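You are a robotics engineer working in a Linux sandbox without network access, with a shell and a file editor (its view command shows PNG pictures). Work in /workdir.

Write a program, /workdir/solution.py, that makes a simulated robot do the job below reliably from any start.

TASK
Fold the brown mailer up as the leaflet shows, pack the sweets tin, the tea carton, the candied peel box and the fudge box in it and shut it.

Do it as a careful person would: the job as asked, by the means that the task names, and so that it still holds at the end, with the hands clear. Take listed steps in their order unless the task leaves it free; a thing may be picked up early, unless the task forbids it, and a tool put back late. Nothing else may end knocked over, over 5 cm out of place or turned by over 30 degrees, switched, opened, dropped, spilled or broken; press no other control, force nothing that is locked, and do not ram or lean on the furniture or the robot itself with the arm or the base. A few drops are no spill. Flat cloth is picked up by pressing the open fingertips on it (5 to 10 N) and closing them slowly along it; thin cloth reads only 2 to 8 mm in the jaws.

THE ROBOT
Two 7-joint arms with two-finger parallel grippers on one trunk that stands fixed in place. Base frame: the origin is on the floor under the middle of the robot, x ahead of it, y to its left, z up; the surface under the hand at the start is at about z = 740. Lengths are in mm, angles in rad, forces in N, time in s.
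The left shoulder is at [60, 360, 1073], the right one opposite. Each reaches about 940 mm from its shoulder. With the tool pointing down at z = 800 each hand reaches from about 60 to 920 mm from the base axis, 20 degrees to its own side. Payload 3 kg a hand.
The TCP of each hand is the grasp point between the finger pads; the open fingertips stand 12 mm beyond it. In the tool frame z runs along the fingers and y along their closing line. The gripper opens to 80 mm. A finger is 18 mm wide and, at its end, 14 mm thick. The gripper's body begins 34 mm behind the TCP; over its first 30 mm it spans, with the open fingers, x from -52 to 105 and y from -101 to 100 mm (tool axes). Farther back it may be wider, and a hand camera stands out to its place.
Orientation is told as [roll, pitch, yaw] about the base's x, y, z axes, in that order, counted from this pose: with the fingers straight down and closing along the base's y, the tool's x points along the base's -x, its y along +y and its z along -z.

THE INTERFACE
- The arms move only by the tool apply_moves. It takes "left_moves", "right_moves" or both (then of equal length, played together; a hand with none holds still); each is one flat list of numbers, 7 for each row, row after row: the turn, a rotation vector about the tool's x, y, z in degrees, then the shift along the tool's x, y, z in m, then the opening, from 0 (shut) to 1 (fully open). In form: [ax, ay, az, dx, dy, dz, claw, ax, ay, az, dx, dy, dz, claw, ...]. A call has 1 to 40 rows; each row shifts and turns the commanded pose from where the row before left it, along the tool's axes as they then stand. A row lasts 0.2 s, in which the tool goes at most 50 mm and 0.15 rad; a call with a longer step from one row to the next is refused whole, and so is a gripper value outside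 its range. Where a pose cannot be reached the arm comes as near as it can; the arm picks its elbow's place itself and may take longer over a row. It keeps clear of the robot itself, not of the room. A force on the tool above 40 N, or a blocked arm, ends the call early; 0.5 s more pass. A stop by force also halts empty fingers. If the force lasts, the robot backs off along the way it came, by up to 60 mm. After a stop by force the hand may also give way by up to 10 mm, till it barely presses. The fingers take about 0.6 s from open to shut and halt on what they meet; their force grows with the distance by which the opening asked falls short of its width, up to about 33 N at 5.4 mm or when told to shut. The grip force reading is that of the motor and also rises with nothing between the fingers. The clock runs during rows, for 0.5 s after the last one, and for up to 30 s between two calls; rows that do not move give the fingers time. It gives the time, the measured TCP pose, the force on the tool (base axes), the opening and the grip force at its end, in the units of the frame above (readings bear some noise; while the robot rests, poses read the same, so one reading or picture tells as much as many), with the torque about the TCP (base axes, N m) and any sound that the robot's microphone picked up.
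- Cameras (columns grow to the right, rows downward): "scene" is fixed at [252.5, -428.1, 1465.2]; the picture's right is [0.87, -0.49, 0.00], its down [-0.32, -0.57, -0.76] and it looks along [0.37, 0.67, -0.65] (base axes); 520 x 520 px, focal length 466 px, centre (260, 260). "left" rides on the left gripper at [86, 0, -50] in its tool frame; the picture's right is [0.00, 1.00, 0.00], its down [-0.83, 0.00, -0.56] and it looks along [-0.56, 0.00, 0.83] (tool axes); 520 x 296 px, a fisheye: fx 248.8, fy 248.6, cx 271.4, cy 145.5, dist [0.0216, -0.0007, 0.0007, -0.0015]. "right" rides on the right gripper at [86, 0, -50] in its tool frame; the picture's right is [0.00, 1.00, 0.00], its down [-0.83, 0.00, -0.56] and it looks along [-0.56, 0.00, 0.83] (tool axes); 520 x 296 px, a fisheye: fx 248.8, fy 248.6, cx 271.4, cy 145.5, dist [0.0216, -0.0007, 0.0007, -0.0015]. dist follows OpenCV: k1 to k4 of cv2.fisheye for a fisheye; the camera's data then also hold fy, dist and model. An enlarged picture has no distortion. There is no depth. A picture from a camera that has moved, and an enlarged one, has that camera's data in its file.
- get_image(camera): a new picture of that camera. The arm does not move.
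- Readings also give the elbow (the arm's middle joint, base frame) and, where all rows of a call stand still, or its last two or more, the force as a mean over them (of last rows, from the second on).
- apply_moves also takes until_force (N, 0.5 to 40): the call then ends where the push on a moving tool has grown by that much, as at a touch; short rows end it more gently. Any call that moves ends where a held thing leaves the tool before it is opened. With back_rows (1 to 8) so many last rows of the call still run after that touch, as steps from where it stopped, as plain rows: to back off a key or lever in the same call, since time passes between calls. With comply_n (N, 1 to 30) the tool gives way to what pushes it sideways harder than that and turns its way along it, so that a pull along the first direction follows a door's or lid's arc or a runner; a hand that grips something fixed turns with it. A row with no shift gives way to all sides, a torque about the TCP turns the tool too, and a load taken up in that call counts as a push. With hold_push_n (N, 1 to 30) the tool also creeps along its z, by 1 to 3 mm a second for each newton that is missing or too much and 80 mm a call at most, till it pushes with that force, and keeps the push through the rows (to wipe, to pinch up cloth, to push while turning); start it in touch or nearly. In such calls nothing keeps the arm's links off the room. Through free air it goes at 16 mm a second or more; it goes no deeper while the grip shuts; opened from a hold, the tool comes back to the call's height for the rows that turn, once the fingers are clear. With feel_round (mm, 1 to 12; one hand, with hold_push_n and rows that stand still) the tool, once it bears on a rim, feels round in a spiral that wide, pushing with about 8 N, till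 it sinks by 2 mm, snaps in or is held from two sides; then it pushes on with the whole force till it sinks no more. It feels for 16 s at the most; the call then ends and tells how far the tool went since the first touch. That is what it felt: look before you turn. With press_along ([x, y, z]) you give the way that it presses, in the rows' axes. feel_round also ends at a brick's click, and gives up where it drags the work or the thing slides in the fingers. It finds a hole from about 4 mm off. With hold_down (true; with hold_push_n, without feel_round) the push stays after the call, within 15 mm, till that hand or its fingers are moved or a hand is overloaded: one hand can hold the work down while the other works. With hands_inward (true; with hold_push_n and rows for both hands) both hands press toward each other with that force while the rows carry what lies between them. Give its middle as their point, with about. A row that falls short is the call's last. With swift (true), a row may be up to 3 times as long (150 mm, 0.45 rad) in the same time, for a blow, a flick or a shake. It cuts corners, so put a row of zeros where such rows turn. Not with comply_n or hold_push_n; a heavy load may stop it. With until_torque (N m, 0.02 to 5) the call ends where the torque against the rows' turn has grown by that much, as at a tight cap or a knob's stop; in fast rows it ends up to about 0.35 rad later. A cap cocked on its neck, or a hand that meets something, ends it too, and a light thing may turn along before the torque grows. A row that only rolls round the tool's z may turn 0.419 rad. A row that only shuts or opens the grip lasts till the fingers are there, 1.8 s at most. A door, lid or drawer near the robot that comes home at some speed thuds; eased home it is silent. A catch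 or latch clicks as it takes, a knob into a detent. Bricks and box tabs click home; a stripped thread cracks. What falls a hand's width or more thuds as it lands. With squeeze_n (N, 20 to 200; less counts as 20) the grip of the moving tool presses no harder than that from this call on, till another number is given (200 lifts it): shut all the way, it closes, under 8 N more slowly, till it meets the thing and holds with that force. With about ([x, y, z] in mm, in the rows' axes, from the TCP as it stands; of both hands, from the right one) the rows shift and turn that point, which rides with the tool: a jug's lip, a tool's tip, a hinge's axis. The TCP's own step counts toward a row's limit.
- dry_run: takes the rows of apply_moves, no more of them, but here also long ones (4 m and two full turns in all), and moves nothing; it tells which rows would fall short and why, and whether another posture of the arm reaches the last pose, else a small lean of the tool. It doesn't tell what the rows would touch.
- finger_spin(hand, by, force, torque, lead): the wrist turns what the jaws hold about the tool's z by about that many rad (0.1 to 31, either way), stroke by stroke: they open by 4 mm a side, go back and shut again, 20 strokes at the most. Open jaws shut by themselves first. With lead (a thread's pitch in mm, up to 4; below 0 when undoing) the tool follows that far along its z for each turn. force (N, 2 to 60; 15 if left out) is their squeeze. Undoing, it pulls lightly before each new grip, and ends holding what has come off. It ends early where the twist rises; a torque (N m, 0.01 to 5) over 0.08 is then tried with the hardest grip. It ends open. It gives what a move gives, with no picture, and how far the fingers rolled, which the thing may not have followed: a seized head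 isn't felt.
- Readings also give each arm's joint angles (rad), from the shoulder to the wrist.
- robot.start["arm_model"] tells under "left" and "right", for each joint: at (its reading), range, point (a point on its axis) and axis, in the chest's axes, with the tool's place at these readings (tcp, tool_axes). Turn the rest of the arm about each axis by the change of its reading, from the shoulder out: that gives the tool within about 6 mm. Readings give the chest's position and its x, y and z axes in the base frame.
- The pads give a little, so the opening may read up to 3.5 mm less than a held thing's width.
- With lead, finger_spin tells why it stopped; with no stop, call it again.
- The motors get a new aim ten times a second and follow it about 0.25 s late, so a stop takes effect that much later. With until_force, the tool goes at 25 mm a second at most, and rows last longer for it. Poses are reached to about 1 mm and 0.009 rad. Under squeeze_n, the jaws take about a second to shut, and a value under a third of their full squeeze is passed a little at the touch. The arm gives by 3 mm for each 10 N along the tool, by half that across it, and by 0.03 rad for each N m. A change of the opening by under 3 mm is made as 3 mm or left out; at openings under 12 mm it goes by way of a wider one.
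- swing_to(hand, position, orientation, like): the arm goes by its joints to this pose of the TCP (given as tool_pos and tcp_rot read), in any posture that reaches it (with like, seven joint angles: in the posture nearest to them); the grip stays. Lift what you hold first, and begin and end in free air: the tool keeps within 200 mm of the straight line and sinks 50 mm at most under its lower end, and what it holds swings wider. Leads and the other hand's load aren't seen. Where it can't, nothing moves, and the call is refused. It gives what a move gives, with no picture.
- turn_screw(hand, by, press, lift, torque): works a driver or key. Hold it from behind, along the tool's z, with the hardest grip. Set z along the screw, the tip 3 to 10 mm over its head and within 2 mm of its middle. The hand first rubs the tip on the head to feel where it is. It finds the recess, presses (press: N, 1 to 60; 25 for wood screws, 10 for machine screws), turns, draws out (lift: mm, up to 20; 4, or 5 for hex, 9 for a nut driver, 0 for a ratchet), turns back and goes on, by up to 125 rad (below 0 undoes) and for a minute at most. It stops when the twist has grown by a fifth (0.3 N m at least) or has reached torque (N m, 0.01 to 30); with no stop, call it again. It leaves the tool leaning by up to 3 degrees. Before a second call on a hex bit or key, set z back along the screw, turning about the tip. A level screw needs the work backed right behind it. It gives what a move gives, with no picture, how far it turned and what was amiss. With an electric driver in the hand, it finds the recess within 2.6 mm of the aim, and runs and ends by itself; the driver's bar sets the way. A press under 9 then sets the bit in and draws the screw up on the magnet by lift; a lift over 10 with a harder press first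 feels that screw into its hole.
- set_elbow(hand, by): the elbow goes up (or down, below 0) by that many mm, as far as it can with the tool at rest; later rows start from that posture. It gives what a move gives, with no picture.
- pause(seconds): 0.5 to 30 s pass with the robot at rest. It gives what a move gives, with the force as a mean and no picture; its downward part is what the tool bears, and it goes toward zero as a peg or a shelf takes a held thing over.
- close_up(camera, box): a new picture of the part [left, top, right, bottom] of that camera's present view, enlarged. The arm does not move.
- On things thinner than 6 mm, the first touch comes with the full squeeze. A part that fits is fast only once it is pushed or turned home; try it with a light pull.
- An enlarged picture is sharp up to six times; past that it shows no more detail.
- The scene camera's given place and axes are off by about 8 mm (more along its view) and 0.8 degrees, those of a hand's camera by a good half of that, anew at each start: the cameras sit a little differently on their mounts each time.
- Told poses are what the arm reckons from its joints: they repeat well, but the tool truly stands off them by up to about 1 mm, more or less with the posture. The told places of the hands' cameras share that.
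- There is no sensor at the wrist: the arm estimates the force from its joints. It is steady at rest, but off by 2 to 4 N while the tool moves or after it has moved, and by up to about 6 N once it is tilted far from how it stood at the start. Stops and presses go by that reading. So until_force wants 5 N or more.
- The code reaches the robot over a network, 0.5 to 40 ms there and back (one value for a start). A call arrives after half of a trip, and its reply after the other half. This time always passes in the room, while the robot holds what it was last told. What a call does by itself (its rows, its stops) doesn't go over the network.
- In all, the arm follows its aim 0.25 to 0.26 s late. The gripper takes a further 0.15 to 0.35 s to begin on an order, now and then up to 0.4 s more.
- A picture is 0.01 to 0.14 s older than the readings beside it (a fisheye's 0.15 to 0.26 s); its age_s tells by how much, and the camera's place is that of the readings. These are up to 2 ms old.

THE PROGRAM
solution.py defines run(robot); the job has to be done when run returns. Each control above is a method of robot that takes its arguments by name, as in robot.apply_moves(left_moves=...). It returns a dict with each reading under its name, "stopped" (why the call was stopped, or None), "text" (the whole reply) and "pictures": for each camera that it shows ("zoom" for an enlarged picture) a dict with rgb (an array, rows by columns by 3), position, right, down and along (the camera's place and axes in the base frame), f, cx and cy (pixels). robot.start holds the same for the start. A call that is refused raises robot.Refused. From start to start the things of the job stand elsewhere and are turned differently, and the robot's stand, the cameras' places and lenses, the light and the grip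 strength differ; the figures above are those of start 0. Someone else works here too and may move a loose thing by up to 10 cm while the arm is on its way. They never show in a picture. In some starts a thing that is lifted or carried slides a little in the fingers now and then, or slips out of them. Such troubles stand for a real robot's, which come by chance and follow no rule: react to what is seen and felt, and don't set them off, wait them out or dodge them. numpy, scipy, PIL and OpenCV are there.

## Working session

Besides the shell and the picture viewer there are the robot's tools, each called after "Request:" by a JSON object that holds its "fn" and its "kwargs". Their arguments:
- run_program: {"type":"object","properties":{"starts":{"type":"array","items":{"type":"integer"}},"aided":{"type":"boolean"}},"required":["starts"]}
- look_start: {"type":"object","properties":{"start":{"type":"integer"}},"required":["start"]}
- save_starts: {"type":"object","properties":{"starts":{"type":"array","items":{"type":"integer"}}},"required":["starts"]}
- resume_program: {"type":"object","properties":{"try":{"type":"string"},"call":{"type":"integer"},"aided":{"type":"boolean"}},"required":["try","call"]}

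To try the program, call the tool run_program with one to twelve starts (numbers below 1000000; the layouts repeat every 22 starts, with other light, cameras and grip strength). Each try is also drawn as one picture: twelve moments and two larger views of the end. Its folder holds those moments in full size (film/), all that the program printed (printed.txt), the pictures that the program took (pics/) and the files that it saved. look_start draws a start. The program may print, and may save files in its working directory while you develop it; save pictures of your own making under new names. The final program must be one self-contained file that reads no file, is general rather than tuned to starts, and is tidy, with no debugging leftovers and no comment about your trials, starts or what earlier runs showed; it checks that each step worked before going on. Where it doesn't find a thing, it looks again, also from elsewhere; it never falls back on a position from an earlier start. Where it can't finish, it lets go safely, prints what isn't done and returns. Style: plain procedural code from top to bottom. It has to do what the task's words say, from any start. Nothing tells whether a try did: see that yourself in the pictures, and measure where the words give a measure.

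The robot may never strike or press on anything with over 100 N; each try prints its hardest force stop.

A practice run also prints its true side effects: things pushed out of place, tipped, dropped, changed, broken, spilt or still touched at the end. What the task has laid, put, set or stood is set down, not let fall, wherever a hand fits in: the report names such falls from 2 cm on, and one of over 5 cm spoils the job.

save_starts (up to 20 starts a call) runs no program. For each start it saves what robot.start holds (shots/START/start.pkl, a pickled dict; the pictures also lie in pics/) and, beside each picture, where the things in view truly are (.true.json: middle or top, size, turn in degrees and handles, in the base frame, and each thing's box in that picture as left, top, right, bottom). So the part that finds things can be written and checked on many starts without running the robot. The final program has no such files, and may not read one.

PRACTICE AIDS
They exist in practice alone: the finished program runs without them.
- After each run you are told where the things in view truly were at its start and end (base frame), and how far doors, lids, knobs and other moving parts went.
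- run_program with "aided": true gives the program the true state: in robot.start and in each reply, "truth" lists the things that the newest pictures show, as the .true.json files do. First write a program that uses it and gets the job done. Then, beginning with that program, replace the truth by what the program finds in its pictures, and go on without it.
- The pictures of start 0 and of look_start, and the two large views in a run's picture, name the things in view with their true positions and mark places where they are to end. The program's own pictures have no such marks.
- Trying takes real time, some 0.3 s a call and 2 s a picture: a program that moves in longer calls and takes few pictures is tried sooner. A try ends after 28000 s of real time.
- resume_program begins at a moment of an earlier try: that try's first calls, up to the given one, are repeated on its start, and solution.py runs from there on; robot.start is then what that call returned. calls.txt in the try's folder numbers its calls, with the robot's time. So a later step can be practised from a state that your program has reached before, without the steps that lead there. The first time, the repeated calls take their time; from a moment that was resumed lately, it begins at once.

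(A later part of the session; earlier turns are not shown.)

```bash
cd /workdir; cat dev/ops2.py dev/ops3.py
```

```text
def edge_pose(x,y,z,tx):
    """closed finger in line, its rear lower edge at y,z, leaning toward the front by tx"""
    c,s=cs(tx); return mp(x,y-9*c,z-9*s,0,tx)
def front_wall(h='right',top=145):
    H=OTHER[h]; x=SG[h]*38
    hold=lambda dz,dy=0: mp(SG[H]*25,20+dy,3+9*cs(24)[1]+dz,180,-24)
    def P(th,feed,low=12):
        tx=np.interp(th,(0,60,130),(12,15,32)); c,s=cs(tx)
        if th<90-tx:
            y,z=hinge_pt(-1,61.5-feed,th); return edge_pose(x,y+low*s,z-low*c,tx)
        return edge_pose(x,*hinge_pt(-1,61.5-feed-low,th),tx)
    move(**{H:hold(80),h:edge_pose(x,-128,80,12)},claw={H:80,h:0},step=45)
    move(**{H:hold(5),h:edge_pose(x,-128,5,12)},step=25)
    move(**{H:hold(-6,-2),h:P(0,-6,13)},step=4); st('hold')
    move(**{h:[P(0,2),P(6,4),P(15,4)]},step=2); st('15')
    move(**{h:[P(t,4) for t in (25,35,45)]},step=4); st('45')
    move(**{h:[P(t,f) for t,f in ((55,3),(65,2),(75,1),(90,0))]},step=8); st('90')
    move(**{h:[P(t,0) for t in np.linspace(100,top,5)]},step=8); st('top'); snap(0,-30,50,90)
    G.r=G.robot.pause(seconds=4)
    move(**{h:[P(t,0) for t in np.linspace(top-15,75,4)]},step=15); st('rel')
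    move(**{h:up(h,70),H:hold(100)},step=30); refresh(); st('up')
def back_wall(h='left',x=-20,top=150):
    H=OTHER[h]; P=lambda y,z,tx=0: pad_pose(h,x,1,y,z,tx)
    move(**{h:[P(290,150),P(305,100),P(303,20)]},claw=80,step=45); refresh(); st('behind'); snap(0,150,50,130)
    def A(th):
        y,z=hinge_pt(1,233,th); return P(y,z-12)
    for ths in ((8,15,20),(25,30,37,45),(55,65,75)):
        move(**{h:[A(t) for t in ths]},step=10); refresh(); st(f'th{ths[-1]}')
    snap(0,100,100,130)
def back_wall(h='left',x=-20,top=151):
    H=OTHER[h]; P=lambda y,z,tx=0: pad_pose(h,x,1,y,z,tx)
    move(**{h:[P(290,150),P(305,100),P(303,20)]},claw=80,step=45); refresh(); st('behind')
    def A(th):
        y,z=hinge_pt(1,233,th); return P(y,z-12)
    for ths in ((8,15,20),(25,30,37,45),(55,65,75)):
        move(**{h:[A(t) for t in ths]},step=12); refresh(); st(f'th{ths[-1]}')
    C=lambda th: P(*hinge_pt(1,215,th),0)
    move(**{h:[C(t) for t in np.linspace(90,130,5)]},step=25); refresh(); st('130')
    move(**{h:[C(t) for t in np.linspace(140,top,2)]},step=15); refresh(); st('top'); snap(0,0,50,130)
    G.r=G.robot.pause(seconds=4)
    move(**{h:[C(t) for t in np.linspace(top-10,70,7)]},step=30); st('rel')
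    move(**{h:up(h,60)},step=30); refresh(); st('up'); snap(0,0,50,130)
def back_wall(h='left',x=-30,top=141):
    def P(y,z,tx=0):
        c,s=cs(tx); return mp(x,y+9*c,z-9*s,0,-tx)
    move(**{h:[P(285,120),P(302,80),P(302,4)]},claw=0,step=45); refresh(); st('behind')
    def A(th):
        y,z=hinge_pt(1,232,th); return P(y,max(4,z-np.interp(th,(8,15,35,60),(20,20,12,16))),np.interp(th,(10,40),(0,8)))
    for ths in ((5,10,15,20),(25,30,37,45),(55,65,75)):
        move(**{h:[A(t) for t in ths]},step=12); refresh(); st(f'th{ths[-1]}')
    C=lambda r,th,tx: P(*hinge_pt(1,r,th),tx)
    move(**{h:[C(217,90,8),C(217,105,10),C(215,118,20),C(200,128,28)]},step=25); refresh(); st('128'); snap(0,0,50,130)
    move(**{h:[C(140,133,28),C(85,136,28)]},step=20); refresh(); st('slid')
    move(**{h:[C(85,top,25)]},step=5); refresh(); st('top'); snap(0,0,50,130)
    G.r=G.robot.pause(seconds=4)
    move(**{h:[C(140,132,28),C(200,128,28),C(215,118,20),C(217,105,10),C(217,90,8),C(220,72,8)]},step=30); st('rel')
    move(**{h:up(h,60)},step=30); refresh(); st('up'); snap(0,0,50,130)
def refresh():
    G.r['truth']=G.robot.get_image(camera='scene').get('truth',[])
def fold_frame(s,d,wall,al):
    """frame of an ear (side s, d=+1 back, -1 front): origin, along, up, outward normal"""
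    c,sn=cs(wall); upv=np.array([0,d*c,sn]); out=np.array([0,d*sn,-c]); ca,sa=cs(al); ex=np.array([s,0,0.])
    return np.array([s*90,d*59,1.5]), ca*ex-sa*out, upv, sa*ex+ca*out
def ear_touch(s,d,al,wall,rho,z,yaw,lean,side,w):
    R=rz(s*yaw)@rx(lean)@ry(-s*side)@rz(90)@R0
    o,e,u,n=fold_frame(s,d,wall,al)
    C=o+rho*e+(z-1.5)*u+1.5*n
    if w==0: f=C+n*(9*abs(n@R[:,0])+14*abs(n@R[:,1])+8*max(0,n@R[:,2])); f[2]=z
    else:
        f=C+n*(9*abs(n@R[:,0])+7*abs(n@R[:,1])+8*max(0,n@R[:,2])); f[2]=z
        f-=R[:,1]*np.sign(R[:2,1]@[s,1])*(w/2+7)
    return G.B@T_of(R,f-12*R[:,2])
def back_ear_path(h,top=135):
    s=SG[h]; A=(-20,20,40,60,80,100,135)
    def P(al):
        I=lambda v: np.interp(al,A,v)
        return ear_touch(s,1,al,I((77,88,88,86,84,82,80)),I((46,44,44,44,44,44,44)),I((35,36,37,37,37,37,36)),I((60,54,45,34,28,22,15)),I((33,32,30,25,20,15,14)),I((-2,-6,-10,-17,-18,-17,-15)),80)
    return [shift(P(-20),s*60,0,110),shift(P(-20),s*22,0,40)],[P(-20)],[P(a) for a in (-10,0,10,20,30,40)],[P(a) for a in np.linspace(55,top,6)],[P(a) for a in np.linspace(top-15,70,4)]+[back(h,60,P(70))]
def back_ear(h):
    s=SG[h]; p=back_ear_path(h); stage(h,sum(p,[]))
    move(**{h:p[0]},claw=80,step=45)
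    move(**{h:p[1]},step=15); refresh(); st('be0'); snap(s*100,50,60,80)
    move(**{h:p[2]},step=10); refresh(); st('be40'); snap(s*100,50,60,80)
    move(**{h:p[3]},step=12); refresh(); st('betop'); snap(s*100,50,60,80)
    G.r=G.robot.pause(seconds=4)
    move(**{h:p[4]},step=20); refresh(); st('be rel')
def front_ear_path(h,top=140):
    s=SG[h]; P=lambda al: ear_touch(s,-1,al,np.interp(al,(-15,20,90,top),(74,88,84,78)),np.interp(al,(20,60),(45,42)),30,90,10,10,80)
    return [back(h,70,P(-15)),P(-15)],[P(a) for a in np.linspace(0,top,10)],[P(a) for a in np.linspace(top-15,70,4)]+[back(h,70,P(70))]
def front_ear(h):
    s=SG[h]; p=front_ear_path(h); stage(h,sum(p,[]))
    move(**{h:p[0]},claw=80,step=30); refresh(); st('fe0')
    move(**{h:p[1]},step=12); refresh(); st('fetop'); snap(s*100,-20,60,80)
    G.r=G.robot.pause(seconds=4)
    move(**{h:p[2]},step=20); refresh(); st('fe rel')
def shift(T,x,y,z): return T_of(np.eye(3),G.B[:3,:3]@[x,y,z])@T
def hgrip(h,th=90,dz=0): return wall_grip(h,SG[h]*40,th,25,42,dz)
def take_front(h,th=76):
    p=[back(h,70,hgrip(h,th)),hgrip(h,th),hgrip(h)]; stage(h,p)
    move(**{h:p[:2]},claw=50,step=30)
    move(**{h:[p[1]]*2},claw=0); st('grip')
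def side_paths(h):
    s=SG[h]
    A=lambda u,z,w=0,**k: side_pose(h,u,z,w,**k)
    def arc(th,w=0,r=126,low=10,ty=15):
        c,sn=cs(th); u=93+r*c+1.5*sn; z=1.5+r*sn
        c2,s2=cs(ty); d=14+w/2
        return (mp(s*(u+d*c2-low*s2),-8,z-d*s2-low*c2,0,0,s*ty),w)
    def Pn(u,ty,cl=0,z=37):
        c,sn=cs(ty)
        return (mp(s*(u-9*sn),-8,z-9*c,0,0,s*ty),cl)
    return A,arc,Pn
def side_wall(h,pics=True):
    H=OTHER[h]; s=SG[h]; A,arc,Pn=side_paths(h)
    hold=hgrip(H,90,-2)
    def c(tag):
        if pics: refresh()
        st(tag)
    rolled=about(hold,[-s*93,0,0],ry(-s*14))
    stage(h,[A(232,120),A(234,18,ty=15)]+[arc(t) for t in (16,32,50)]+[arc(70,44,ty=8),A(109,88,44),A(64,60,44),Pn(89,8),Pn(89,-14)])
    move(**{h:[A(232,120),A(232,120),A(234,18,ty=15)],H:[hold,rolled,rolled]},step=30); c('rolled')
    move(**{h:[A(224,20,ty=15),arc(16)],H:[rolled,hold]},step=5); c('engaged')
    move(**{h:[arc(t) for t in (24,32,40)]},step=12); st('40')
    move(**{h:[arc(50,10),arc(60,25),arc(70,44,ty=8),arc(80,44,low=25,ty=0)]},step=12); c('80')
    move(**{h:[A(109,88,44)]},step=12); c('raised')
    move(**{h:[A(98,84,44),A(89,78,44)]},step=5); c('over1')
    move(**{h:[A(80,70,44),A(72,66,44)]},step=5); c('over2')
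    move(**{h:[A(64,60,44),A(62,42,44)]},step=6); c('down')
    move(**{h:[A(67.5,27,44)]},step=6); c('down2')
    move(**{h:[Pn(84,-10,30)]*2}); st('a')
    move(**{h:[Pn(88,-10,0)]*4}); c('b')
    for ty in (8,0,-5,-10,-14):
        move(**{h:[Pn(89.5,ty)]*2}); c(f'{ty}')
    move(**{h:[Pn(89.5,-14,30)]*3}); st('open')
    move(**{h:[Pn(89.5,-5,30),A(89.5-15,90,30)]},step=20); c('away')
def right_back(h,top=95):
    x=SG[h]*30
    def P(y,z,tx=0):
        c,s=cs(tx); return mp(x,y+9*c,z-9*s,0,-tx)
    C=lambda r,th: P(*hinge_pt(1,r,th),8)
    p=[C(275,62),C(217,62),C(217,80),C(217,top),C(217,70),C(275,70)]; stage(h,p)
    move(**{h:p[:4]},claw=0,step=25); refresh(); st('pushed')
    move(**{h:p[4:]},step=25); refresh(); st('rel')
def wing_pose(h,th,r=133,x=114,lean=40):
    y,z=hinge_pt(1,r,th); return mp(SG[h]*x,y-1.5,z,SG[h]*90,0,SG[h]*lean)
def prop_lid(H):
    move(**{H:[G.cmd[H]]*2},claw=40)
    move(**{H:[(back(H,60),60),(back(H,90,wing_pose(H,90)),80),(back(H,70,wing_pose(H,76)),80),(wing_pose(H,76),80),(wing_pose(H,91),12),(wing_pose(H,91),12)]},step=30); refresh(); st('propped')
def side_finish(h):
    H=OTHER[h]; s=SG[h]; A,arc,Pn=side_paths(h)
    def c(tag): refresh(); st(tag)
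    move(**{h:[A(64,60,44)]},step=6); c('down0')
    prop_lid(H); snap(0,0,50,130)
    move(**{h:[A(62,42,44)]},step=6); c('down')
    move(**{h:[A(67.5,27,44)]},step=6); c('down2')
    move(**{h:[Pn(84,-10,30)]*2}); st('a')
    move(**{h:[Pn(88,-10,0)]*4}); c('b')
    for ty in (8,0,-5,-10,-14):
        move(**{h:[Pn(89.5,ty)]*2}); c(f'{ty}')
    move(**{h:[Pn(89.5,-14,30)]*3}); st('open')
    move(**{h:[Pn(89.5,-5,30),A(89.5-15,90,30)]},step=20); c('away')
    move(**{H:[(G.cmd[H],50),(back(H,70),50)],h:mp(s*150,-8,200)},step=25); c('free'); snap(0,0,50,100)
def front_ear_path(h,top=140):
    s=SG[h]
    def P(al):
        w=np.interp(al,(0,70),(0.1,80))
        return (ear_touch(s,-1,al,np.interp(al,(-45,20,90,top),(86,90,88,84)),np.interp(al,(20,60),(45,42)),30,90,10,10,w),w)
    return [(back(h,70,P(-48)[0]),0),P(-48)],[P(a) for a in np.linspace(-30,top,11)],[P(a) for a in np.linspace(top-15,70,4)]+[back(h,70,P(70)[0])]
def crease(h='right',top=58):
    H=OTHER[h]
    hold=lambda dz,dy=0: press_pose(H,SG[H]*55,137,dz,dy,18)
    move(**{H:[hold(100),hold(5)]},claw=80,step=40)
    move(**{H:[hold(-5,-2)]},step=3); st('press')
    f=lambda th: about(fgrip(h,np.interp(th,(0,40,60),(90,76,74))),[0,59,1.5],rx(-th))
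    move(**{h:[f(t) for t in np.linspace(10,top,6)]},step=15); st('raised')
    G.r=G.robot.pause(seconds=3)
    move(**{h:[f(t) for t in np.linspace(top-10,0,6)]},step=15); st('lowered')
    let_go(h)
    move(**{h:[flap_hold(h,110),flap_hold(h,5)]},step=35)
    move(**{h:flap_hold(h,-5)},step=3); st('hold2')
    move(**{H:[hold(3),press_pose(H,-60,120,50,0,18),press_pose(H,-60,120,130,0,5)]},step=15); refresh(); st('free')
def tgrip(h,th=90,dz=0,pitch=0,lean=25,r=212):
    y,z=hinge_pt(1,r,th); c,s=cs(th)
    return mp(SG[h]*42,y-1.5*s,z+dz,SG[h]*90,th-90+pitch,SG[h]*lean)
def take_tuck(h,th=72):
    p=[back(h,60,tgrip(h,th,0,90-th-8)),tgrip(h,th,0,90-th-8),tgrip(h,th),tgrip(h)]; stage(h,p)
    move(**{h:p[:2]},claw=70,step=30)
    move(**{h:[(tgrip(h,90,0,0),6),(tgrip(h,90,0,0),0),(tgrip(h,90,0,0),0),(tgrip(h,90,0,0),0)]},step=20); refresh(); st('tuck')
def side_wall(h,pics=True):
    H=OTHER[h]; s=SG[h]; A,arc,Pn=side_paths(h)
    hold=tgrip(H)
    def c(tag):
        if pics: refresh()
        st(tag)
    rolled=about(hold,[-s*93,0,0],ry(-s*14))
    stage(h,[A(232,120),A(234,18,ty=15)]+[arc(t) for t in (16,32,50)]+[arc(70,44,ty=8),A(109,88,44),A(64,60,44),Pn(89,8),Pn(89,-14)])
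    move(**{h:[A(232,120),A(232,120),A(234,18,ty=15)],H:[hold,rolled,rolled]},step=30); c('rolled'); snap(0,0,100,130)
    move(**{h:[A(224,20,ty=15),arc(16)],H:[rolled,hold]},step=5); c('engaged')
    move(**{h:[arc(t) for t in (24,32,40)]},step=12); st('40')
    move(**{h:[arc(50,10),arc(60,25),arc(70,44,ty=8),arc(80,44,low=25,ty=0)]},step=12); c('80')
    move(**{h:[A(109,88,44)]},step=12); c('raised')
    move(**{h:[A(98,84,44),A(89,78,44)]},step=5); c('over1')
    move(**{h:[A(80,70,44),A(72,66,44)]},step=5); c('over2'); snap(0,0,100,130)
    move(**{h:[A(64,60,44),A(62,42,44)]},step=6); c('down')
    move(**{h:[A(67.5,27,44)]},step=6); c('down2')
    move(**{h:[Pn(84,-10,30)]*2}); st('a')
    move(**{h:[Pn(88,-10,0)]*4}); c('b')
    for ty in (8,0,-5,-10,-14):
        move(**{h:[Pn(89.5,ty)]*2}); c(f'{ty}')
    move(**{h:[Pn(89.5,-14,30)]*3}); st('open')
    move(**{h:[Pn(89.5,-5,30),A(89.5-15,90,30)]},step=20); c('away'); snap(0,0,100,130)
def hand_over(h):
    """h takes the tuck from the other hand"""
    H=OTHER[h]; p=[back(h,70,tgrip(h)),tgrip(h)]
    stage(h,p+[about(tgrip(h),[SG[h]*93,0,0],ry(SG[h]*18))])
    move(**{h:p},claw=40,step=30)
    move(**{h:[p[1]]*2},claw=0)
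    move(**{H:[G.cmd[H]]*2},claw=40)
    move(**{H:[back(H,70),shift(back(H,70),SG[H]*80,-40,0)]},step=35); refresh(); st('handed')
def side_wall(h,pics=True):
    H=OTHER[h]; s=SG[h]; A,arc,Pn=side_paths(h)
    hold=tgrip(H)
    def c(tag):
        if pics: refresh()
        st(tag)
    def face(u,z,w=0,low=22,ty=15):
        c2,s2=cs(ty); d=14+w/2
        return (mp(s*(u+d*c2-low*s2),-8,z-d*s2-low*c2,0,0,s*ty),w)
    roll=lambda a: about(hold,[-s*93,0,0],ry(-s*a))
    stage(h,[face(228,170),face(222,90),arc(42),arc(70,44,ty=8),A(109,88,44),A(64,60,44),Pn(89,8),Pn(89,-8)])
    move(**{h:[face(228,170),face(222,90)],H:[roll(18),roll(18)]},step=25); c('rolled'); snap(0,0,100,130)
    move(**{h:[face(207,90)]},step=8); c('touch')
    move(**{h:[face(199,88),face(186,86)],H:[roll(9),hold]},step=10); c('engaged')
    move(**{h:[arc(50,10,low=16),arc(60,25),arc(70,44,ty=8),arc(80,44,low=25,ty=0)]},step=12); c('80')
    move(**{h:[A(109,88,44)]},step=12); c('raised')
    move(**{h:[A(98,84,44),A(89,78,44),A(80,70,44),A(72,66,44)]},step=6); c('over2'); snap(0,0,100,130)
    move(**{h:[A(64,60,44),A(62,42,44),A(67.5,27,44)]},step=8); c('down2')
    move(**{h:[Pn(84,-10,30)]*2+[Pn(88,-10,0)]*4}); c('b')
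    for ty in (8,0,-5,-10):
        move(**{h:[Pn(89.5,ty)]*2}); c(f'{ty}')
    move(**{h:[Pn(89.5,-10,30)]*3}); st('open')
    move(**{h:[Pn(89.5,-5,30),A(89.5-15,90,30)]},step=20); c('away'); snap(0,0,100,130)
ITEMS={'tea carton':(76,46,20),'sweets tin':(70,46,20),'candied peel box':(76,44,19),'fudge box':(72,44,20)}
LEAN=16
def item_grip(I,name):
    """I: item frame (origin under its middle, y along it)"""
    R=rx(LEAN)@rz(90)@R0
    return I@T_of(R,np.array([0,0,ITEMS[name][2]-10])-12*R[:,2])
def pack(name,k,h='left'):
    t=truth(name); c=t['centre']; s=1 if k%2==0 else -1; w=ITEMS[name][1]
    floor=3+20*(k//2)
    slot=lambda z,ty=-7*s,x=34*s,y=3: item_grip(G.B@T_of(ry(ty),[x,y,z]),name)
    low=floor+(6.5 if k<2 else 3.5)
    best=None
    for a in (90,-90):
        I=T_of(rz(t['yaw']+a),[c[0],c[1],740]); g=lambda dz: item_grip(T_of(np.eye(3),[0,0,dz])@I,name)
        p=np.linalg.inv(G.B)@I[:,3]
        via=[slot(45,0,-270,min(p[1],100))] if p[1]>20 else []
        path=[g(80),g(0),g(45)]+via+[slot(50,0,-230,0),slot(85,0,-150,0),slot(85),slot(low)]
        C=best_postures(h,path)
        print(name,a,C and round(C[0][0],1))
        if C and (best is None or C[0][0]<best[0]): best=(C[0][0],path)
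    path=best[1]; stage(h,path)
    move(**{h:path[:2]},claw=w+22,step=25)
    move(**{h:[path[1]]*2},claw=0); st('grip')
    move(**{h:path[2:-1]},step=35); st('over')
    move(**{h:[slot(low+15)]},step=25)
    move(**{h:[slot(low)]},step=6); st('low')
    move(**{h:[slot(low)]*2},claw=w+5); st('open')
    move(**{h:[slot(90),slot(100,0,-200,-10)]},step=30); refresh()
    t=truth(name); print(name,t and ((np.linalg.inv(G.B)@(t['centre']+[1]))[:3],t['yaw']-byaw(),t['tilt'])); st('out')
```

```bash
cd /workdir; for f in ops4 arm geo f5 f6 f8 f10 f12 col; do echo "### $f"; cat dev/$f.py; done; cat dev/mk.sh
```

```text
### ops4
def cgrip(h,dz=0,x=-15,lean=8,be=0):
    T=mp(SG[h]*x,60.3,212+dz,SG[h]*90,0,SG[h]*lean)
    return about(T,[0,60.3,179.5+dz],rx(be))
def hold_tuck(h,extra=(),**k):
    p=[back(h,70,cgrip(h,**k)),cgrip(h,**k)]; stage(h,p+list(extra))
    move(**{h:p},claw=50,step=30)
    move(**{h:[p[1]]*2},claw=0)
    move(**{h:cgrip(h,-2.5,**k)}); st('held')
def wing_path(h,top=165):
    s=SG[h]; W=lambda x,pad,w: (mp(s*x,pad+w/2,135,s*90,0,s*60),w)
    def P(al):
        c,sn=cs(al); r=np.interp(al,(90,120),(43,48))
        return W(82+r*c+1.5*sn+4.5,60-r*sn+1.5*c+np.interp(al,(75,105),(14,0)),55)
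    def Q(th,gap=0):
        c,sn=cs(180-th); w=1.5+23.5*sn/c+1.5/c
        return W(63,61.5-w,w+gap)
    return [W(190,100,55),W(130,90,55)],[P(a) for a in range(0,121,15)],[Q(130,6),Q(145,1),Q(155),Q(top),Q(top),Q(top)],[Q(130,10),P(120),P(100),P(80),W(150,25,55)]
def wing(h,top=165):
    p=wing_path(h,top); stage(h,sum(p,[]))
    move(**{h:p[0]},step=30); st('w0')
    move(**{h:p[1][:4]},step=10); refresh(); st('w45'); snap(0,30,130,100)
    move(**{h:p[1][4:]},step=10); refresh(); st('w120'); snap(0,30,130,100)
    move(**{h:p[2]},step=8); refresh(); st('wtop')
    G.r=G.robot.pause(seconds=4)
    move(**{h:p[3]},step=15); refresh(); st('wrel'); snap(0,30,130,100)
def release(h,w=50):
    move(**{h:[G.cmd[h]]*2},claw=w)
    move(**{h:back(h,70)},step=35)
def straddle(h,la,be,d,l,gap=0):
    c,s=cs(la); e=np.array([-s,c]); n=np.array([-c,-s]); cb,sb=cs(be); Hh=np.array([60,64.5])+115*e
    Cf=Hh+d*(cb*e+sb*n)+1.5*(sb*e-cb*n); Cr=Hh-l*e-(1.5+gap)*n; v=Cr-Cf; m=(Cf+Cr)/2
    return mp(0,m[0],m[1],SG[h]*90,np.degrees(np.arctan2(v[1],v[0]))),np.linalg.norm(v)
def shut_path(h):
    def cap(be):
        c,s=cs(be); pad=60-57*s+7; w=64-pad
        return mp(0,pad+w/2,181+57*c,SG[h]*90),w
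    def rear(y,z,tx,w):
        c,s=cs(tx); return mp(0,y-w/2*c,z-w/2*s,SG[h]*90,tx),w
    S=lambda *a: straddle(h,*a)
    def top(la,l,tx,w):
        c,s=cs(la); return rear(60-(115-l)*s+1.5*c,64.5+(115-l)*c+1.5*s,tx,w)
    return [(up_(cap(45)[0],50),cap(45)[1]),cap(45)],[cap(b) for b in (60,75,90)]+[S(0,102,46,9,2),S(0,112,40,14,0)],[S(10,112,40,18),S(25,112,38,25),S(40,112,36,31)],[S(52,112,34,35),S(60,112,32,38)],[S(66,112,30,40),S(70,110,27,40)],[top(74,38,18,55),top(80,32,10,70),top(86,25,3,80),top(90,22,0,80),top(91.5,22,0,80)]
def up_(T,z): return shift(T,0,0,z)
def shut(h):
    p=shut_path(h); stage(h,sum(p,[]))
    move(**{h:p[0]},step=30); st('c0')
    for i,q in enumerate(p[1:]):
        move(**{h:q},step=8,turn=0.08); refresh(); st(f'c{i+1}'); snap(0,0,90,100)
    move(**{h:up(h,80)},step=25); G.r=G.robot.pause(seconds=5); refresh(); st('done'); snap(0,0,40,70)
### arm
def rodrigues(a,t):
    K=np.array([[0,-a[2],a[1]],[a[2],0,-a[0]],[-a[1],a[0],0]]); return np.eye(3)+np.sin(t)*K+(1-np.cos(t))*K@K
def fk(h,q):
    m=G.model[h]; R=np.eye(3); t=G.chest.copy(); P=np.zeros((7,3)); A=np.zeros((7,3))
    for i in range(7):
        p,a=m['point'][i],m['axis'][i]; P[i]=R@p+t; A[i]=R@a
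        r=rodrigues(a,q[i]-m['at'][i]); t=t+R@(p-r@p); R=R@r
    x=R@m['tcp']+t
    return T_of(R@m['tool_axes'].T,x), np.vstack([np.cross(A,x-P).T/1000,A.T]), P
def load_model(M):
    G.model={h:{k:np.array(v,float) for k,v in M[h].items()} for h in ('left','right')}
    for m in G.model.values():
        m['axis']/=np.linalg.norm(m['axis'],axis=1)[:,None]; u,_,v=np.linalg.svd(m['tool_axes']); m['tool_axes']=u@v
    G.chest=np.array([0,0,1073.])
def pose_err(T,U):
    D=U[:3,:3]@T[:3,:3].T
    return np.r_[(U[:3,3]-T[:3,3])/1000,0.5*np.array([D[2,1]-D[1,2],D[0,2]-D[2,0],D[1,0]-D[0,1]])]
def follow(h,q,U,n=2):
    for _ in range(n):
        T,J,P=fk(h,q); e=pose_err(T,U); q=q+J.T@np.linalg.solve(J@J.T+1e-5*np.eye(6),e)
    return q,P,np.linalg.norm(e)
def dense(path,step=30,turn=0.12):
    out=[path[0]]
    for B in path[1:]:
        A=out[-1]; k=nsteps(A,B,step,turn); out+=[interp(A,B,(j+1)/k) for j in range(k)]
    return out
def strain(h,q,path,show=False):
    lo,hi=G.model[h]['range'].T; worst=0; out=-SG[h]
    for U in path:
        q1,P,e=follow(h,q,U,3); m=np.minimum(q1-lo,hi-q1); ey=out*P[3,1]
        c=[(np.maximum(0,0.3-m)**2).sum()*40,max(0,np.abs(q1-q).max()-0.2)*10,max(0,e-0.004)*200,
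           (max(0,ey-(370 if h=='left' else 450))/50)**2+(max(0,170-ey)/70)**2+(max(0,1130-P[3,2])/80)**2]
        if show and sum(c)>worst: G.why=(np.round(c,1),q1,P[3].round())
        worst=max(worst,sum(c)); q=q1
    return worst
def postures(h,U):
    """the arm's postures for one pose, from elbow out to elbow in"""
    d=U[:2,3]-G.model[h]['point'][0,:2]; az=np.arctan2(d[1],d[0])
    ya=np.arctan2(-U[1,0],-U[0,0]); q7=(-SG[h]*(ya-az)+0.785+np.pi)%(2*np.pi)-np.pi-0.785
    lo,hi=G.model[h]['range'].T; out=[]
    q=np.array([SG[h]*az,0.5,0,2.1,0,0.8,q7])
    for V in dense([fk(h,q)[0],U],50,0.15)[1:]+[U]*2: q=follow(h,q,V,1)[0]
    for sg in (1,-1):
        k=q; n0=None
        for i in range(28):
            n=np.linalg.svd(fk(h,k)[1])[2][-1]
            n0=n*(sg*np.sign(n[0]) if n0 is None else np.sign(n@n0))
            k,P,e=follow(h,k+0.25*n0*(i>0 or sg<0),U)
            if P[3,2]<1100: break
            w=(k-(lo+hi)/2+np.pi)%(2*np.pi)-np.pi+(lo+hi)/2
            if e<3e-3 and (w>lo+0.03).all() and (w<hi-0.03).all() and 60<-SG[h]*P[3,1]<520: out.append(w)
    return out
def best_postures(h,path,q0=None):
    path=dense([p[0] if isinstance(p,tuple) else p for p in path])
    C=[(strain(h,q,path)+(0 if q0 is None else 0.03*np.abs(q-q0).sum()),q) for q in postures(h,path[0])]
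    return sorted(C,key=lambda c:c[0])
def stage(h,path):
    t0=time.process_time(); C=best_postures(h,path,np.array(G.r[h+'_joint angles'])); t1=time.process_time()
    U=path[0][0] if isinstance(path[0],tuple) else path[0]; c0=G.r['clock']
    for c,q in C[:4]:
        try: G.r=G.robot.swing_to(hand=h,position=[float(v) for v in U[:3,3]],orientation=[float(v) for v in Rot.from_matrix(U[:3,:3]@R0).as_euler('xyz')],like=[float(v) for v in q])
        except G.robot.Refused as e: print('refused',e); continue
        open('log.txt','a').write(repr({k:v for k,v in G.r.items() if k not in('pictures','truth','text')})+'\n')
        G.cmd[h]=U
        print(f"  swing {h} cost {c:.1f} cpu {t1-t0:.1f} t {G.r['clock']-c0:.1f} dq {np.abs(np.array(G.r[h+'_joint angles'])-q).max():.2f} err {meas(h)[:3,3]-U[:3,3]}",G.r['stopped'] or '')
        return
    raise Abort()
### geo
import numpy as np
from scipy.spatial.transform import Rotation as Rot
R0=np.diag([-1.,1,-1])
def rot(ax,d): return Rot.from_euler(ax,d,degrees=True).as_matrix()
def cs(a): return np.cos(np.radians(a)), np.sin(np.radians(a))
def hinge(p,ax,d):
    R=Rot.from_rotvec(np.array(ax,float)*np.radians(d)).as_matrix(); p=np.array([p[0],p[1],1.5]); T=np.eye(4); T[:3,:3]=R; T[:3,3]=p-R@p; return T
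POLY={'base':[(-93,-59),(93,-59),(93,59),(-93,59)],
 'fw':[(-90,-59),(90,-59),(90,-120.5),(-90,-120.5)],'bw':[(-90,59),(90,59),(90,122),(-90,122)],
 'fe':[(90,-61.5),(140,-61.5),(143.5,-65),(143.5,-103),(118,-116.5),(90,-118.5)],
 'be':[(90,61.5),(140,61.5),(143.5,65),(143.5,104),(118,117.5),(90,120)],
 'ow':[(93,-60.5),(156,-60.5),(156,60.5),(93,60.5)],'wt':[(156,-58),(163,-58),(163,58),(156,58)],'iw':[(163,-56),(222,-53),(222,53),(163,56)],
 'l':[(-82,122),(82,122),(82,237),(-82,237)],'lw':[(82,124),(93,142),(102,152),(114,162),(135.5,174),(135.5,212),(82,231)],
 'tf':[(-77.5,237),(77.5,237),(77.5,272),(71,288),(55,294),(-55,294),(-71,288),(-77.5,272)]}
import cv2
def samples(poly,d=5):
    P=np.array(poly,float); out=[]
    for a,b in zip(P,np.roll(P,-1,0)):
        n=int(np.linalg.norm(b-a)/2.5)+1; out+=[a+(b-a)*t/n for t in range(n)]
    for x in np.arange(P[:,0].min(),P[:,0].max(),d):
        for y in np.arange(P[:,1].min(),P[:,1].max(),d):
            if cv2.pointPolygonTest(P.astype('f4'),(float(x),float(y)),False)>0: out.append(np.array([x,y]))
    out=np.array(out); return np.c_[out,np.full(len(out),1.5),np.ones(len(out))]
SM={k:samples(v) for k,v in POLY.items()}
def panels(a):
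    g=lambda k:a.get(k,0); T={'base':np.eye(4)}
    T['fw']=hinge((0,-59),(-1,0,0),g('fw')); T['bw']=hinge((0,59),(1,0,0),g('bw'))
    T['l']=T['bw']@hinge((0,122),(1,0,0),g('l')); T['tf']=T['l']@hinge((0,237),(1,0,0),g('tf'))
    out={k:(SM[k]@T[k].T)[:,:3] for k in T}
    for s,n in ((1,'r'),(-1,'l')):
        M=np.diag([s,1,1,1.]); h=lambda x,k:hinge((x,0),(0,-1,0),g(n+k))
        U={'fe':T['fw']@h(90,'fe'),'be':T['bw']@h(90,'be'),'lw':T['l']@h(82,'lw'),'ow':h(93,'ow')}
        U['wt']=U['ow']@h(156,'wt'); U['iw']=U['wt']@h(163,'iw')
        for k in U: out[n+k]=(SM[k]@(M@U[k]).T)[:,:3]
    return out
def boxes(w):
    """name, centre, half size, rotation; frame: x camera, y closing, z up the hand from the tips"""
    B=[]
    for s,n in ((1,'+'),(-1,'-')):
        B+=[('tip'+n,(0,s*(w/2+7),9),(9,7,9)),('fin'+n,(0,s*(w/2+10),22),(9.5,9,5)),('fin'+n,(0,s*(w/2+14),36),(10.5,11,10))]
    B+=[('body',(0,0,58),(23,100,12)),('body',(0,0,83),(27,101,13)),('body',(0,0,109),(31,102,13)),('cam',(89.5,0,76.5),(17.5,18,17.5)),('stalk',(60,0,112),(30,7,18)),('block',(-41.5,0,76),(11.5,17,19)),('wrist',(0,0,205),(42,42,83))]
    return B
def sdist(Q,c,h):
    d=np.abs(Q-c)-h; return np.linalg.norm(np.maximum(d,0),axis=1)+np.minimum(d.max(1),0)
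def local(R,p,P):
    Q=(P-p)@R; Q[:,2]*=-1; return Q
def dists(R,p,w,pts):
    res={}
    for k,P in pts.items():
        Q=local(R,p,P)
        for n,c,h in boxes(w):
            res[n,k]=min(res.get((n,k),1e9),sdist(Q,np.array(c),np.array(h)).min()-1.5)
        U=Q.copy(); U[:,:2]=Q[:,:2]@np.array([[-1,1],[1,1]]).T/2**.5
        res['pilot',k]=sdist(U,np.array([50,0,146]),np.array([38,28,19])).min()-1.5
    return res
def corners(R,p,w,skip=()):
    out=[]
    for n,c,h in boxes(w):
        if n[:3] in skip: continue
        out+=[p+R@((np.array(c)+np.array(h)*[i,j,k])*[1,1,-1]) for i in(1,-1) for j in(1,-1) for k in(1,-1)]
    return np.array(out)
def ori(yaw,tx=0,ty=0,lean=0):
    return rot('x',tx)@rot('y',ty)@rot('z',yaw)@rot('x',lean)@rot('z',90)@R0
### f5
def main(robot):
    setB(512,138,-94); h='right'; H='left'; x=38
    hold=lambda dz,dy=0: mp(SG[H]*25,20+dy,3+9*cs(24)[1]+dz,180,-24)
    def P(th,feed=0,low=12):
        tx=np.interp(th,(0,60,130),(12,15,32)); c,s=cs(tx)
        return edge_pose(x,*hinge_pt(-1,61.5-feed-low,th),tx)
    G.cmd={'left':hold(-6,-2),'right':P(145)}; G.claw={'left':1,'right':0}
    for th in (145,150,155,160,165,170):
        move(right=P(th),step=3); refresh(); st(str(th))
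    snap(0,-30,50,90)
    G.r=G.robot.pause(seconds=4); refresh(); st('held')
    move(right=[P(t) for t in np.linspace(150,75,5)],step=15); refresh(); st('rel')
    G.r=G.robot.pause(seconds=10); refresh(); st('later')
### f6
def pack(name,k,h='left'):
    t=truth(name) or [u for u in G.tr if u['name']==name][0]; s=1 if k%2==0 else -1; w=ITEMS[name][1]
    floor=3+20*(k//2)
    slot=lambda z,ty=-7*s,x=34*s,y=3: item_grip(G.B@T_of(ry(ty),[x,y,z]),name)
    low=floor+(6.5 if k<2 else 3.5)
    def plan(t,a):
        c=t['centre']
        I=T_of(rz(t['yaw']+a),[c[0],c[1],740]); g=lambda dz: item_grip(T_of(np.eye(3),[0,0,dz])@I,name)
        p=np.linalg.inv(G.B)@I[:,3]
        via=[slot(45,0,-270,min(p[1],100))] if p[1]>20 else []
        return [g(80),g(0),g(45)]+via+[slot(50,0,-230,0),slot(85,0,-150,0),slot(85),slot(low)]
    best=None
    for a in (90,-90):
        path=plan(t,a)
        C=best_postures(h,path)
        if C and (best is None or C[0][0]<best[0]): best=(C[0][0],path,a)
    path=best[1]; stage(h,path)
    refresh(); t2=truth(name)
    if not t2: G.r['truth']=G.robot.get_image(camera=h)['truth']; t2=truth(name)
    print(t['centre'],t['yaw'],t2['centre'],t2['yaw'])
    t2['yaw']=t['yaw']+(t2['yaw']-t['yaw']+90)%180-90
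    path=plan(t2,best[2])
    move(**{h:path[:2]},claw=w+22,step=25)
    move(**{h:[path[1]]*2},claw=0); st('grip')
    move(**{h:path[2:-1]},step=35); st('over')
    move(**{h:[slot(low+15)]},step=25)
    move(**{h:[slot(low)]},step=6); st('low')
    move(**{h:[slot(low)]*2},claw=w+5); st('open')
    move(**{h:[slot(90),slot(100,0,-200,-10)]},step=30); refresh()
    t=truth(name); print(name,t and ((np.linalg.inv(G.B)@(t['centre']+[1]))[:3],t['yaw']-byaw(),t['tilt'])); st('out')
def main(robot):
    refresh(); trueB(); st('start'); G.tr=G.r['truth']
    for k,n in enumerate(('candied peel box','sweets tin','fudge box','tea carton')):
        if k==0: continue
        pack(n,k); snap(0,0,30,80)
### f8
exec(open('/workdir/dev/f6.py').read().split('def main')[0])
def drag_out(name,h='left'):
    t=truth(name); L,w,hh=ITEMS[name]; a=(t['yaw']+90)%180-90; c=t['centre']
    I=T_of(rz(a),[c[0]+2.5,c[1],740])
    def P(u,z,roll,dy=0,pad=40):
        """pad of the +x finger at u,z"""
        R=ry(roll)@rx(20)@rz(90)@R0
        return T_of(np.eye(3),[0,dy,0])@I@T_of(R,np.array([u,0,z])-pad*ry(roll)[:,0]-12*R[:,2])
    path=[P(L/2+6,70,10),P(L/2+6,10,10),P(L/2-2,10,10),P(L/2-0.5,10,0)]
    stage(h,path+[P(L/2,12,0,-70)])
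    move(**{h:path[:1]},claw=80); refresh()
    move(**{h:path[1:2]},step=20); st('side')
    move(**{h:path[2:]},step=8); st('straddle')
    move(**{h:[path[-1]]*2},claw=0); st('grip')
    move(**{h:[P(L/2-0.5,12,0),P(L/2-0.5,12,0,-70),P(L/2-0.5,10.5,0,-70)]},step=20); st('out')
    move(**{h:[G.cmd[h]]*2},claw=80)
    move(**{h:[up(h,70)]},step=30); refresh(); print(truth(name))
def main(robot):
    refresh(); trueB(); st('start'); G.tr=G.r['truth']
    pack('fudge box',2); snap(0,0,30,80)
    drag_out('tea carton')
    pack('tea carton',3); snap(0,0,30,80)
### f10
def twist_tuck(h,top=92):
    g=lambda be,dz=-2.5: cgrip(h,dz,be=be)
    move(**{h:[g(b) for b in (15,30,45)]},step=20,turn=0.12); refresh(); st('t45')
    move(**{h:[g(b) for b in (60,75,top)]},step=20,turn=0.12); refresh(); st('ttop'); snap(0,0,130,120)
    G.r=G.robot.pause(seconds=4)
    move(**{h:[g(75),g(55,0)]},step=20,turn=0.12); refresh(); st('tback')
    release(h,40); refresh(); st('trel'); snap(0,0,130,120)
def main(robot):
    refresh(); trueB(); st('start')
    hold_tuck('right',[cgrip('right',be=b) for b in (30,60,92)]+[back('right',70,cgrip('right',be=55))])
    wing('left')
    move(left=shift(G.cmd['left'],-60,0,100)); refresh(); st('free')
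    twist_tuck('right')
### f12
def stop_pose(h,y,z=35,x=70):
    R=rz(SG[h]*135)@rx(35)@rz(90)@R0
    return G.B@T_of(R,np.array([SG[h]*x,y,z])-12*R[:,2])
def main(robot):
    setB(505,127,-92); h='right'; H='left'
    p=list(shut_path(h)); G.cmd[h]=p[2][-1][0]; G.claw[h]=p[2][-1][1]/80
    q=[stop_pose(H,110,150,130),stop_pose(H,95),stop_pose(H,75)]
    move(left=shift(G.cmd[H],20,0,60)); stage(H,q)
    move(left=q[:2],claw=0,step=30); move(left=q[2],step=5); refresh(); st('stop'); snap(0,0,90,100)
    S=lambda *a: straddle(h,*a)
    p[3]=[S(52,114,34,35),S(60,114,32,38)]
    for i,q in enumerate(p[3:]):
        move(**{h:q},step=8,turn=0.08); refresh(); st(f'c{i+3}'); snap(0,0,90,100)
    move(right=up(h,100),left=[stop_pose(H,100),stop_pose(H,110,150,130)],step=25); refresh(); st('free'); G.r=G.robot.pause(seconds=10); refresh(); st('done'); snap(0,0,40,70)
### col
import sys,pickle,json,glob; sys.path.insert(0,'dev')
from rect import *
np.set_printoptions(precision=2,suppress=True,linewidth=200)
def things(i):
    return {t['name']:t for f in glob.glob(f'shots/{i}/pics/*.true.json') for t in json.load(open(f))['things']}
def uv(rgb):
    L=np.log(rgb.astype('f4')+8); return np.stack([L[...,0]-L[...,1],L[...,2]-L[...,1]],-1)
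if __name__=='__main__':
  for i in range(20):
    s=pickle.load(open(f'shots/{i}/start.pkl','rb')); T=things(i); m=T['brown mailer']
    out=f'{i:2d} z{m["centre"][2]:.0f}'
    for k in('left','right','scene'):
        c=s['pictures'][k]; U=uv(c['rgb'])
        g=U[(np.abs(U).max(-1)<0.25)&(c['rgb'].min(-1)>50)]; g0=np.median(g,0)
        card=np.median(uv(rectify(c,*m['centre'][:2],m['yaw'],(-80,80),(0,180),0.5)).reshape(-1,2),0)
        tab=np.median(uv(rectify(c,*m['centre'][:2],m['yaw'],(-200,-160),(80,170),0.5)).reshape(-1,2),0)
        out+=f' | g{g0} card{card-g0} tab{tab-g0}'
    print(out)
  for n in('sweets tin','tea carton','candied peel box','fudge box'):
    R=[]
    for i in range(20):
        s=pickle.load(open(f'shots/{i}/start.pkl','rb')); t=things(i)[n]; c=s['pictures']['left']
        im=rectify(c,*t['centre'][:2],t['yaw'],(-30,30),(-18,18),1,760); R.append(np.r_[np.median(uv(im).reshape(-1,2),0),np.median(im.reshape(-1,3),0)])
    print(n,np.percentile(R,[10,50,90],axis=0))
#!/bin/bash
cd /workdir/dev; cat "$@" > ../solution.py; python3 -m py_compile ../solution.py
```

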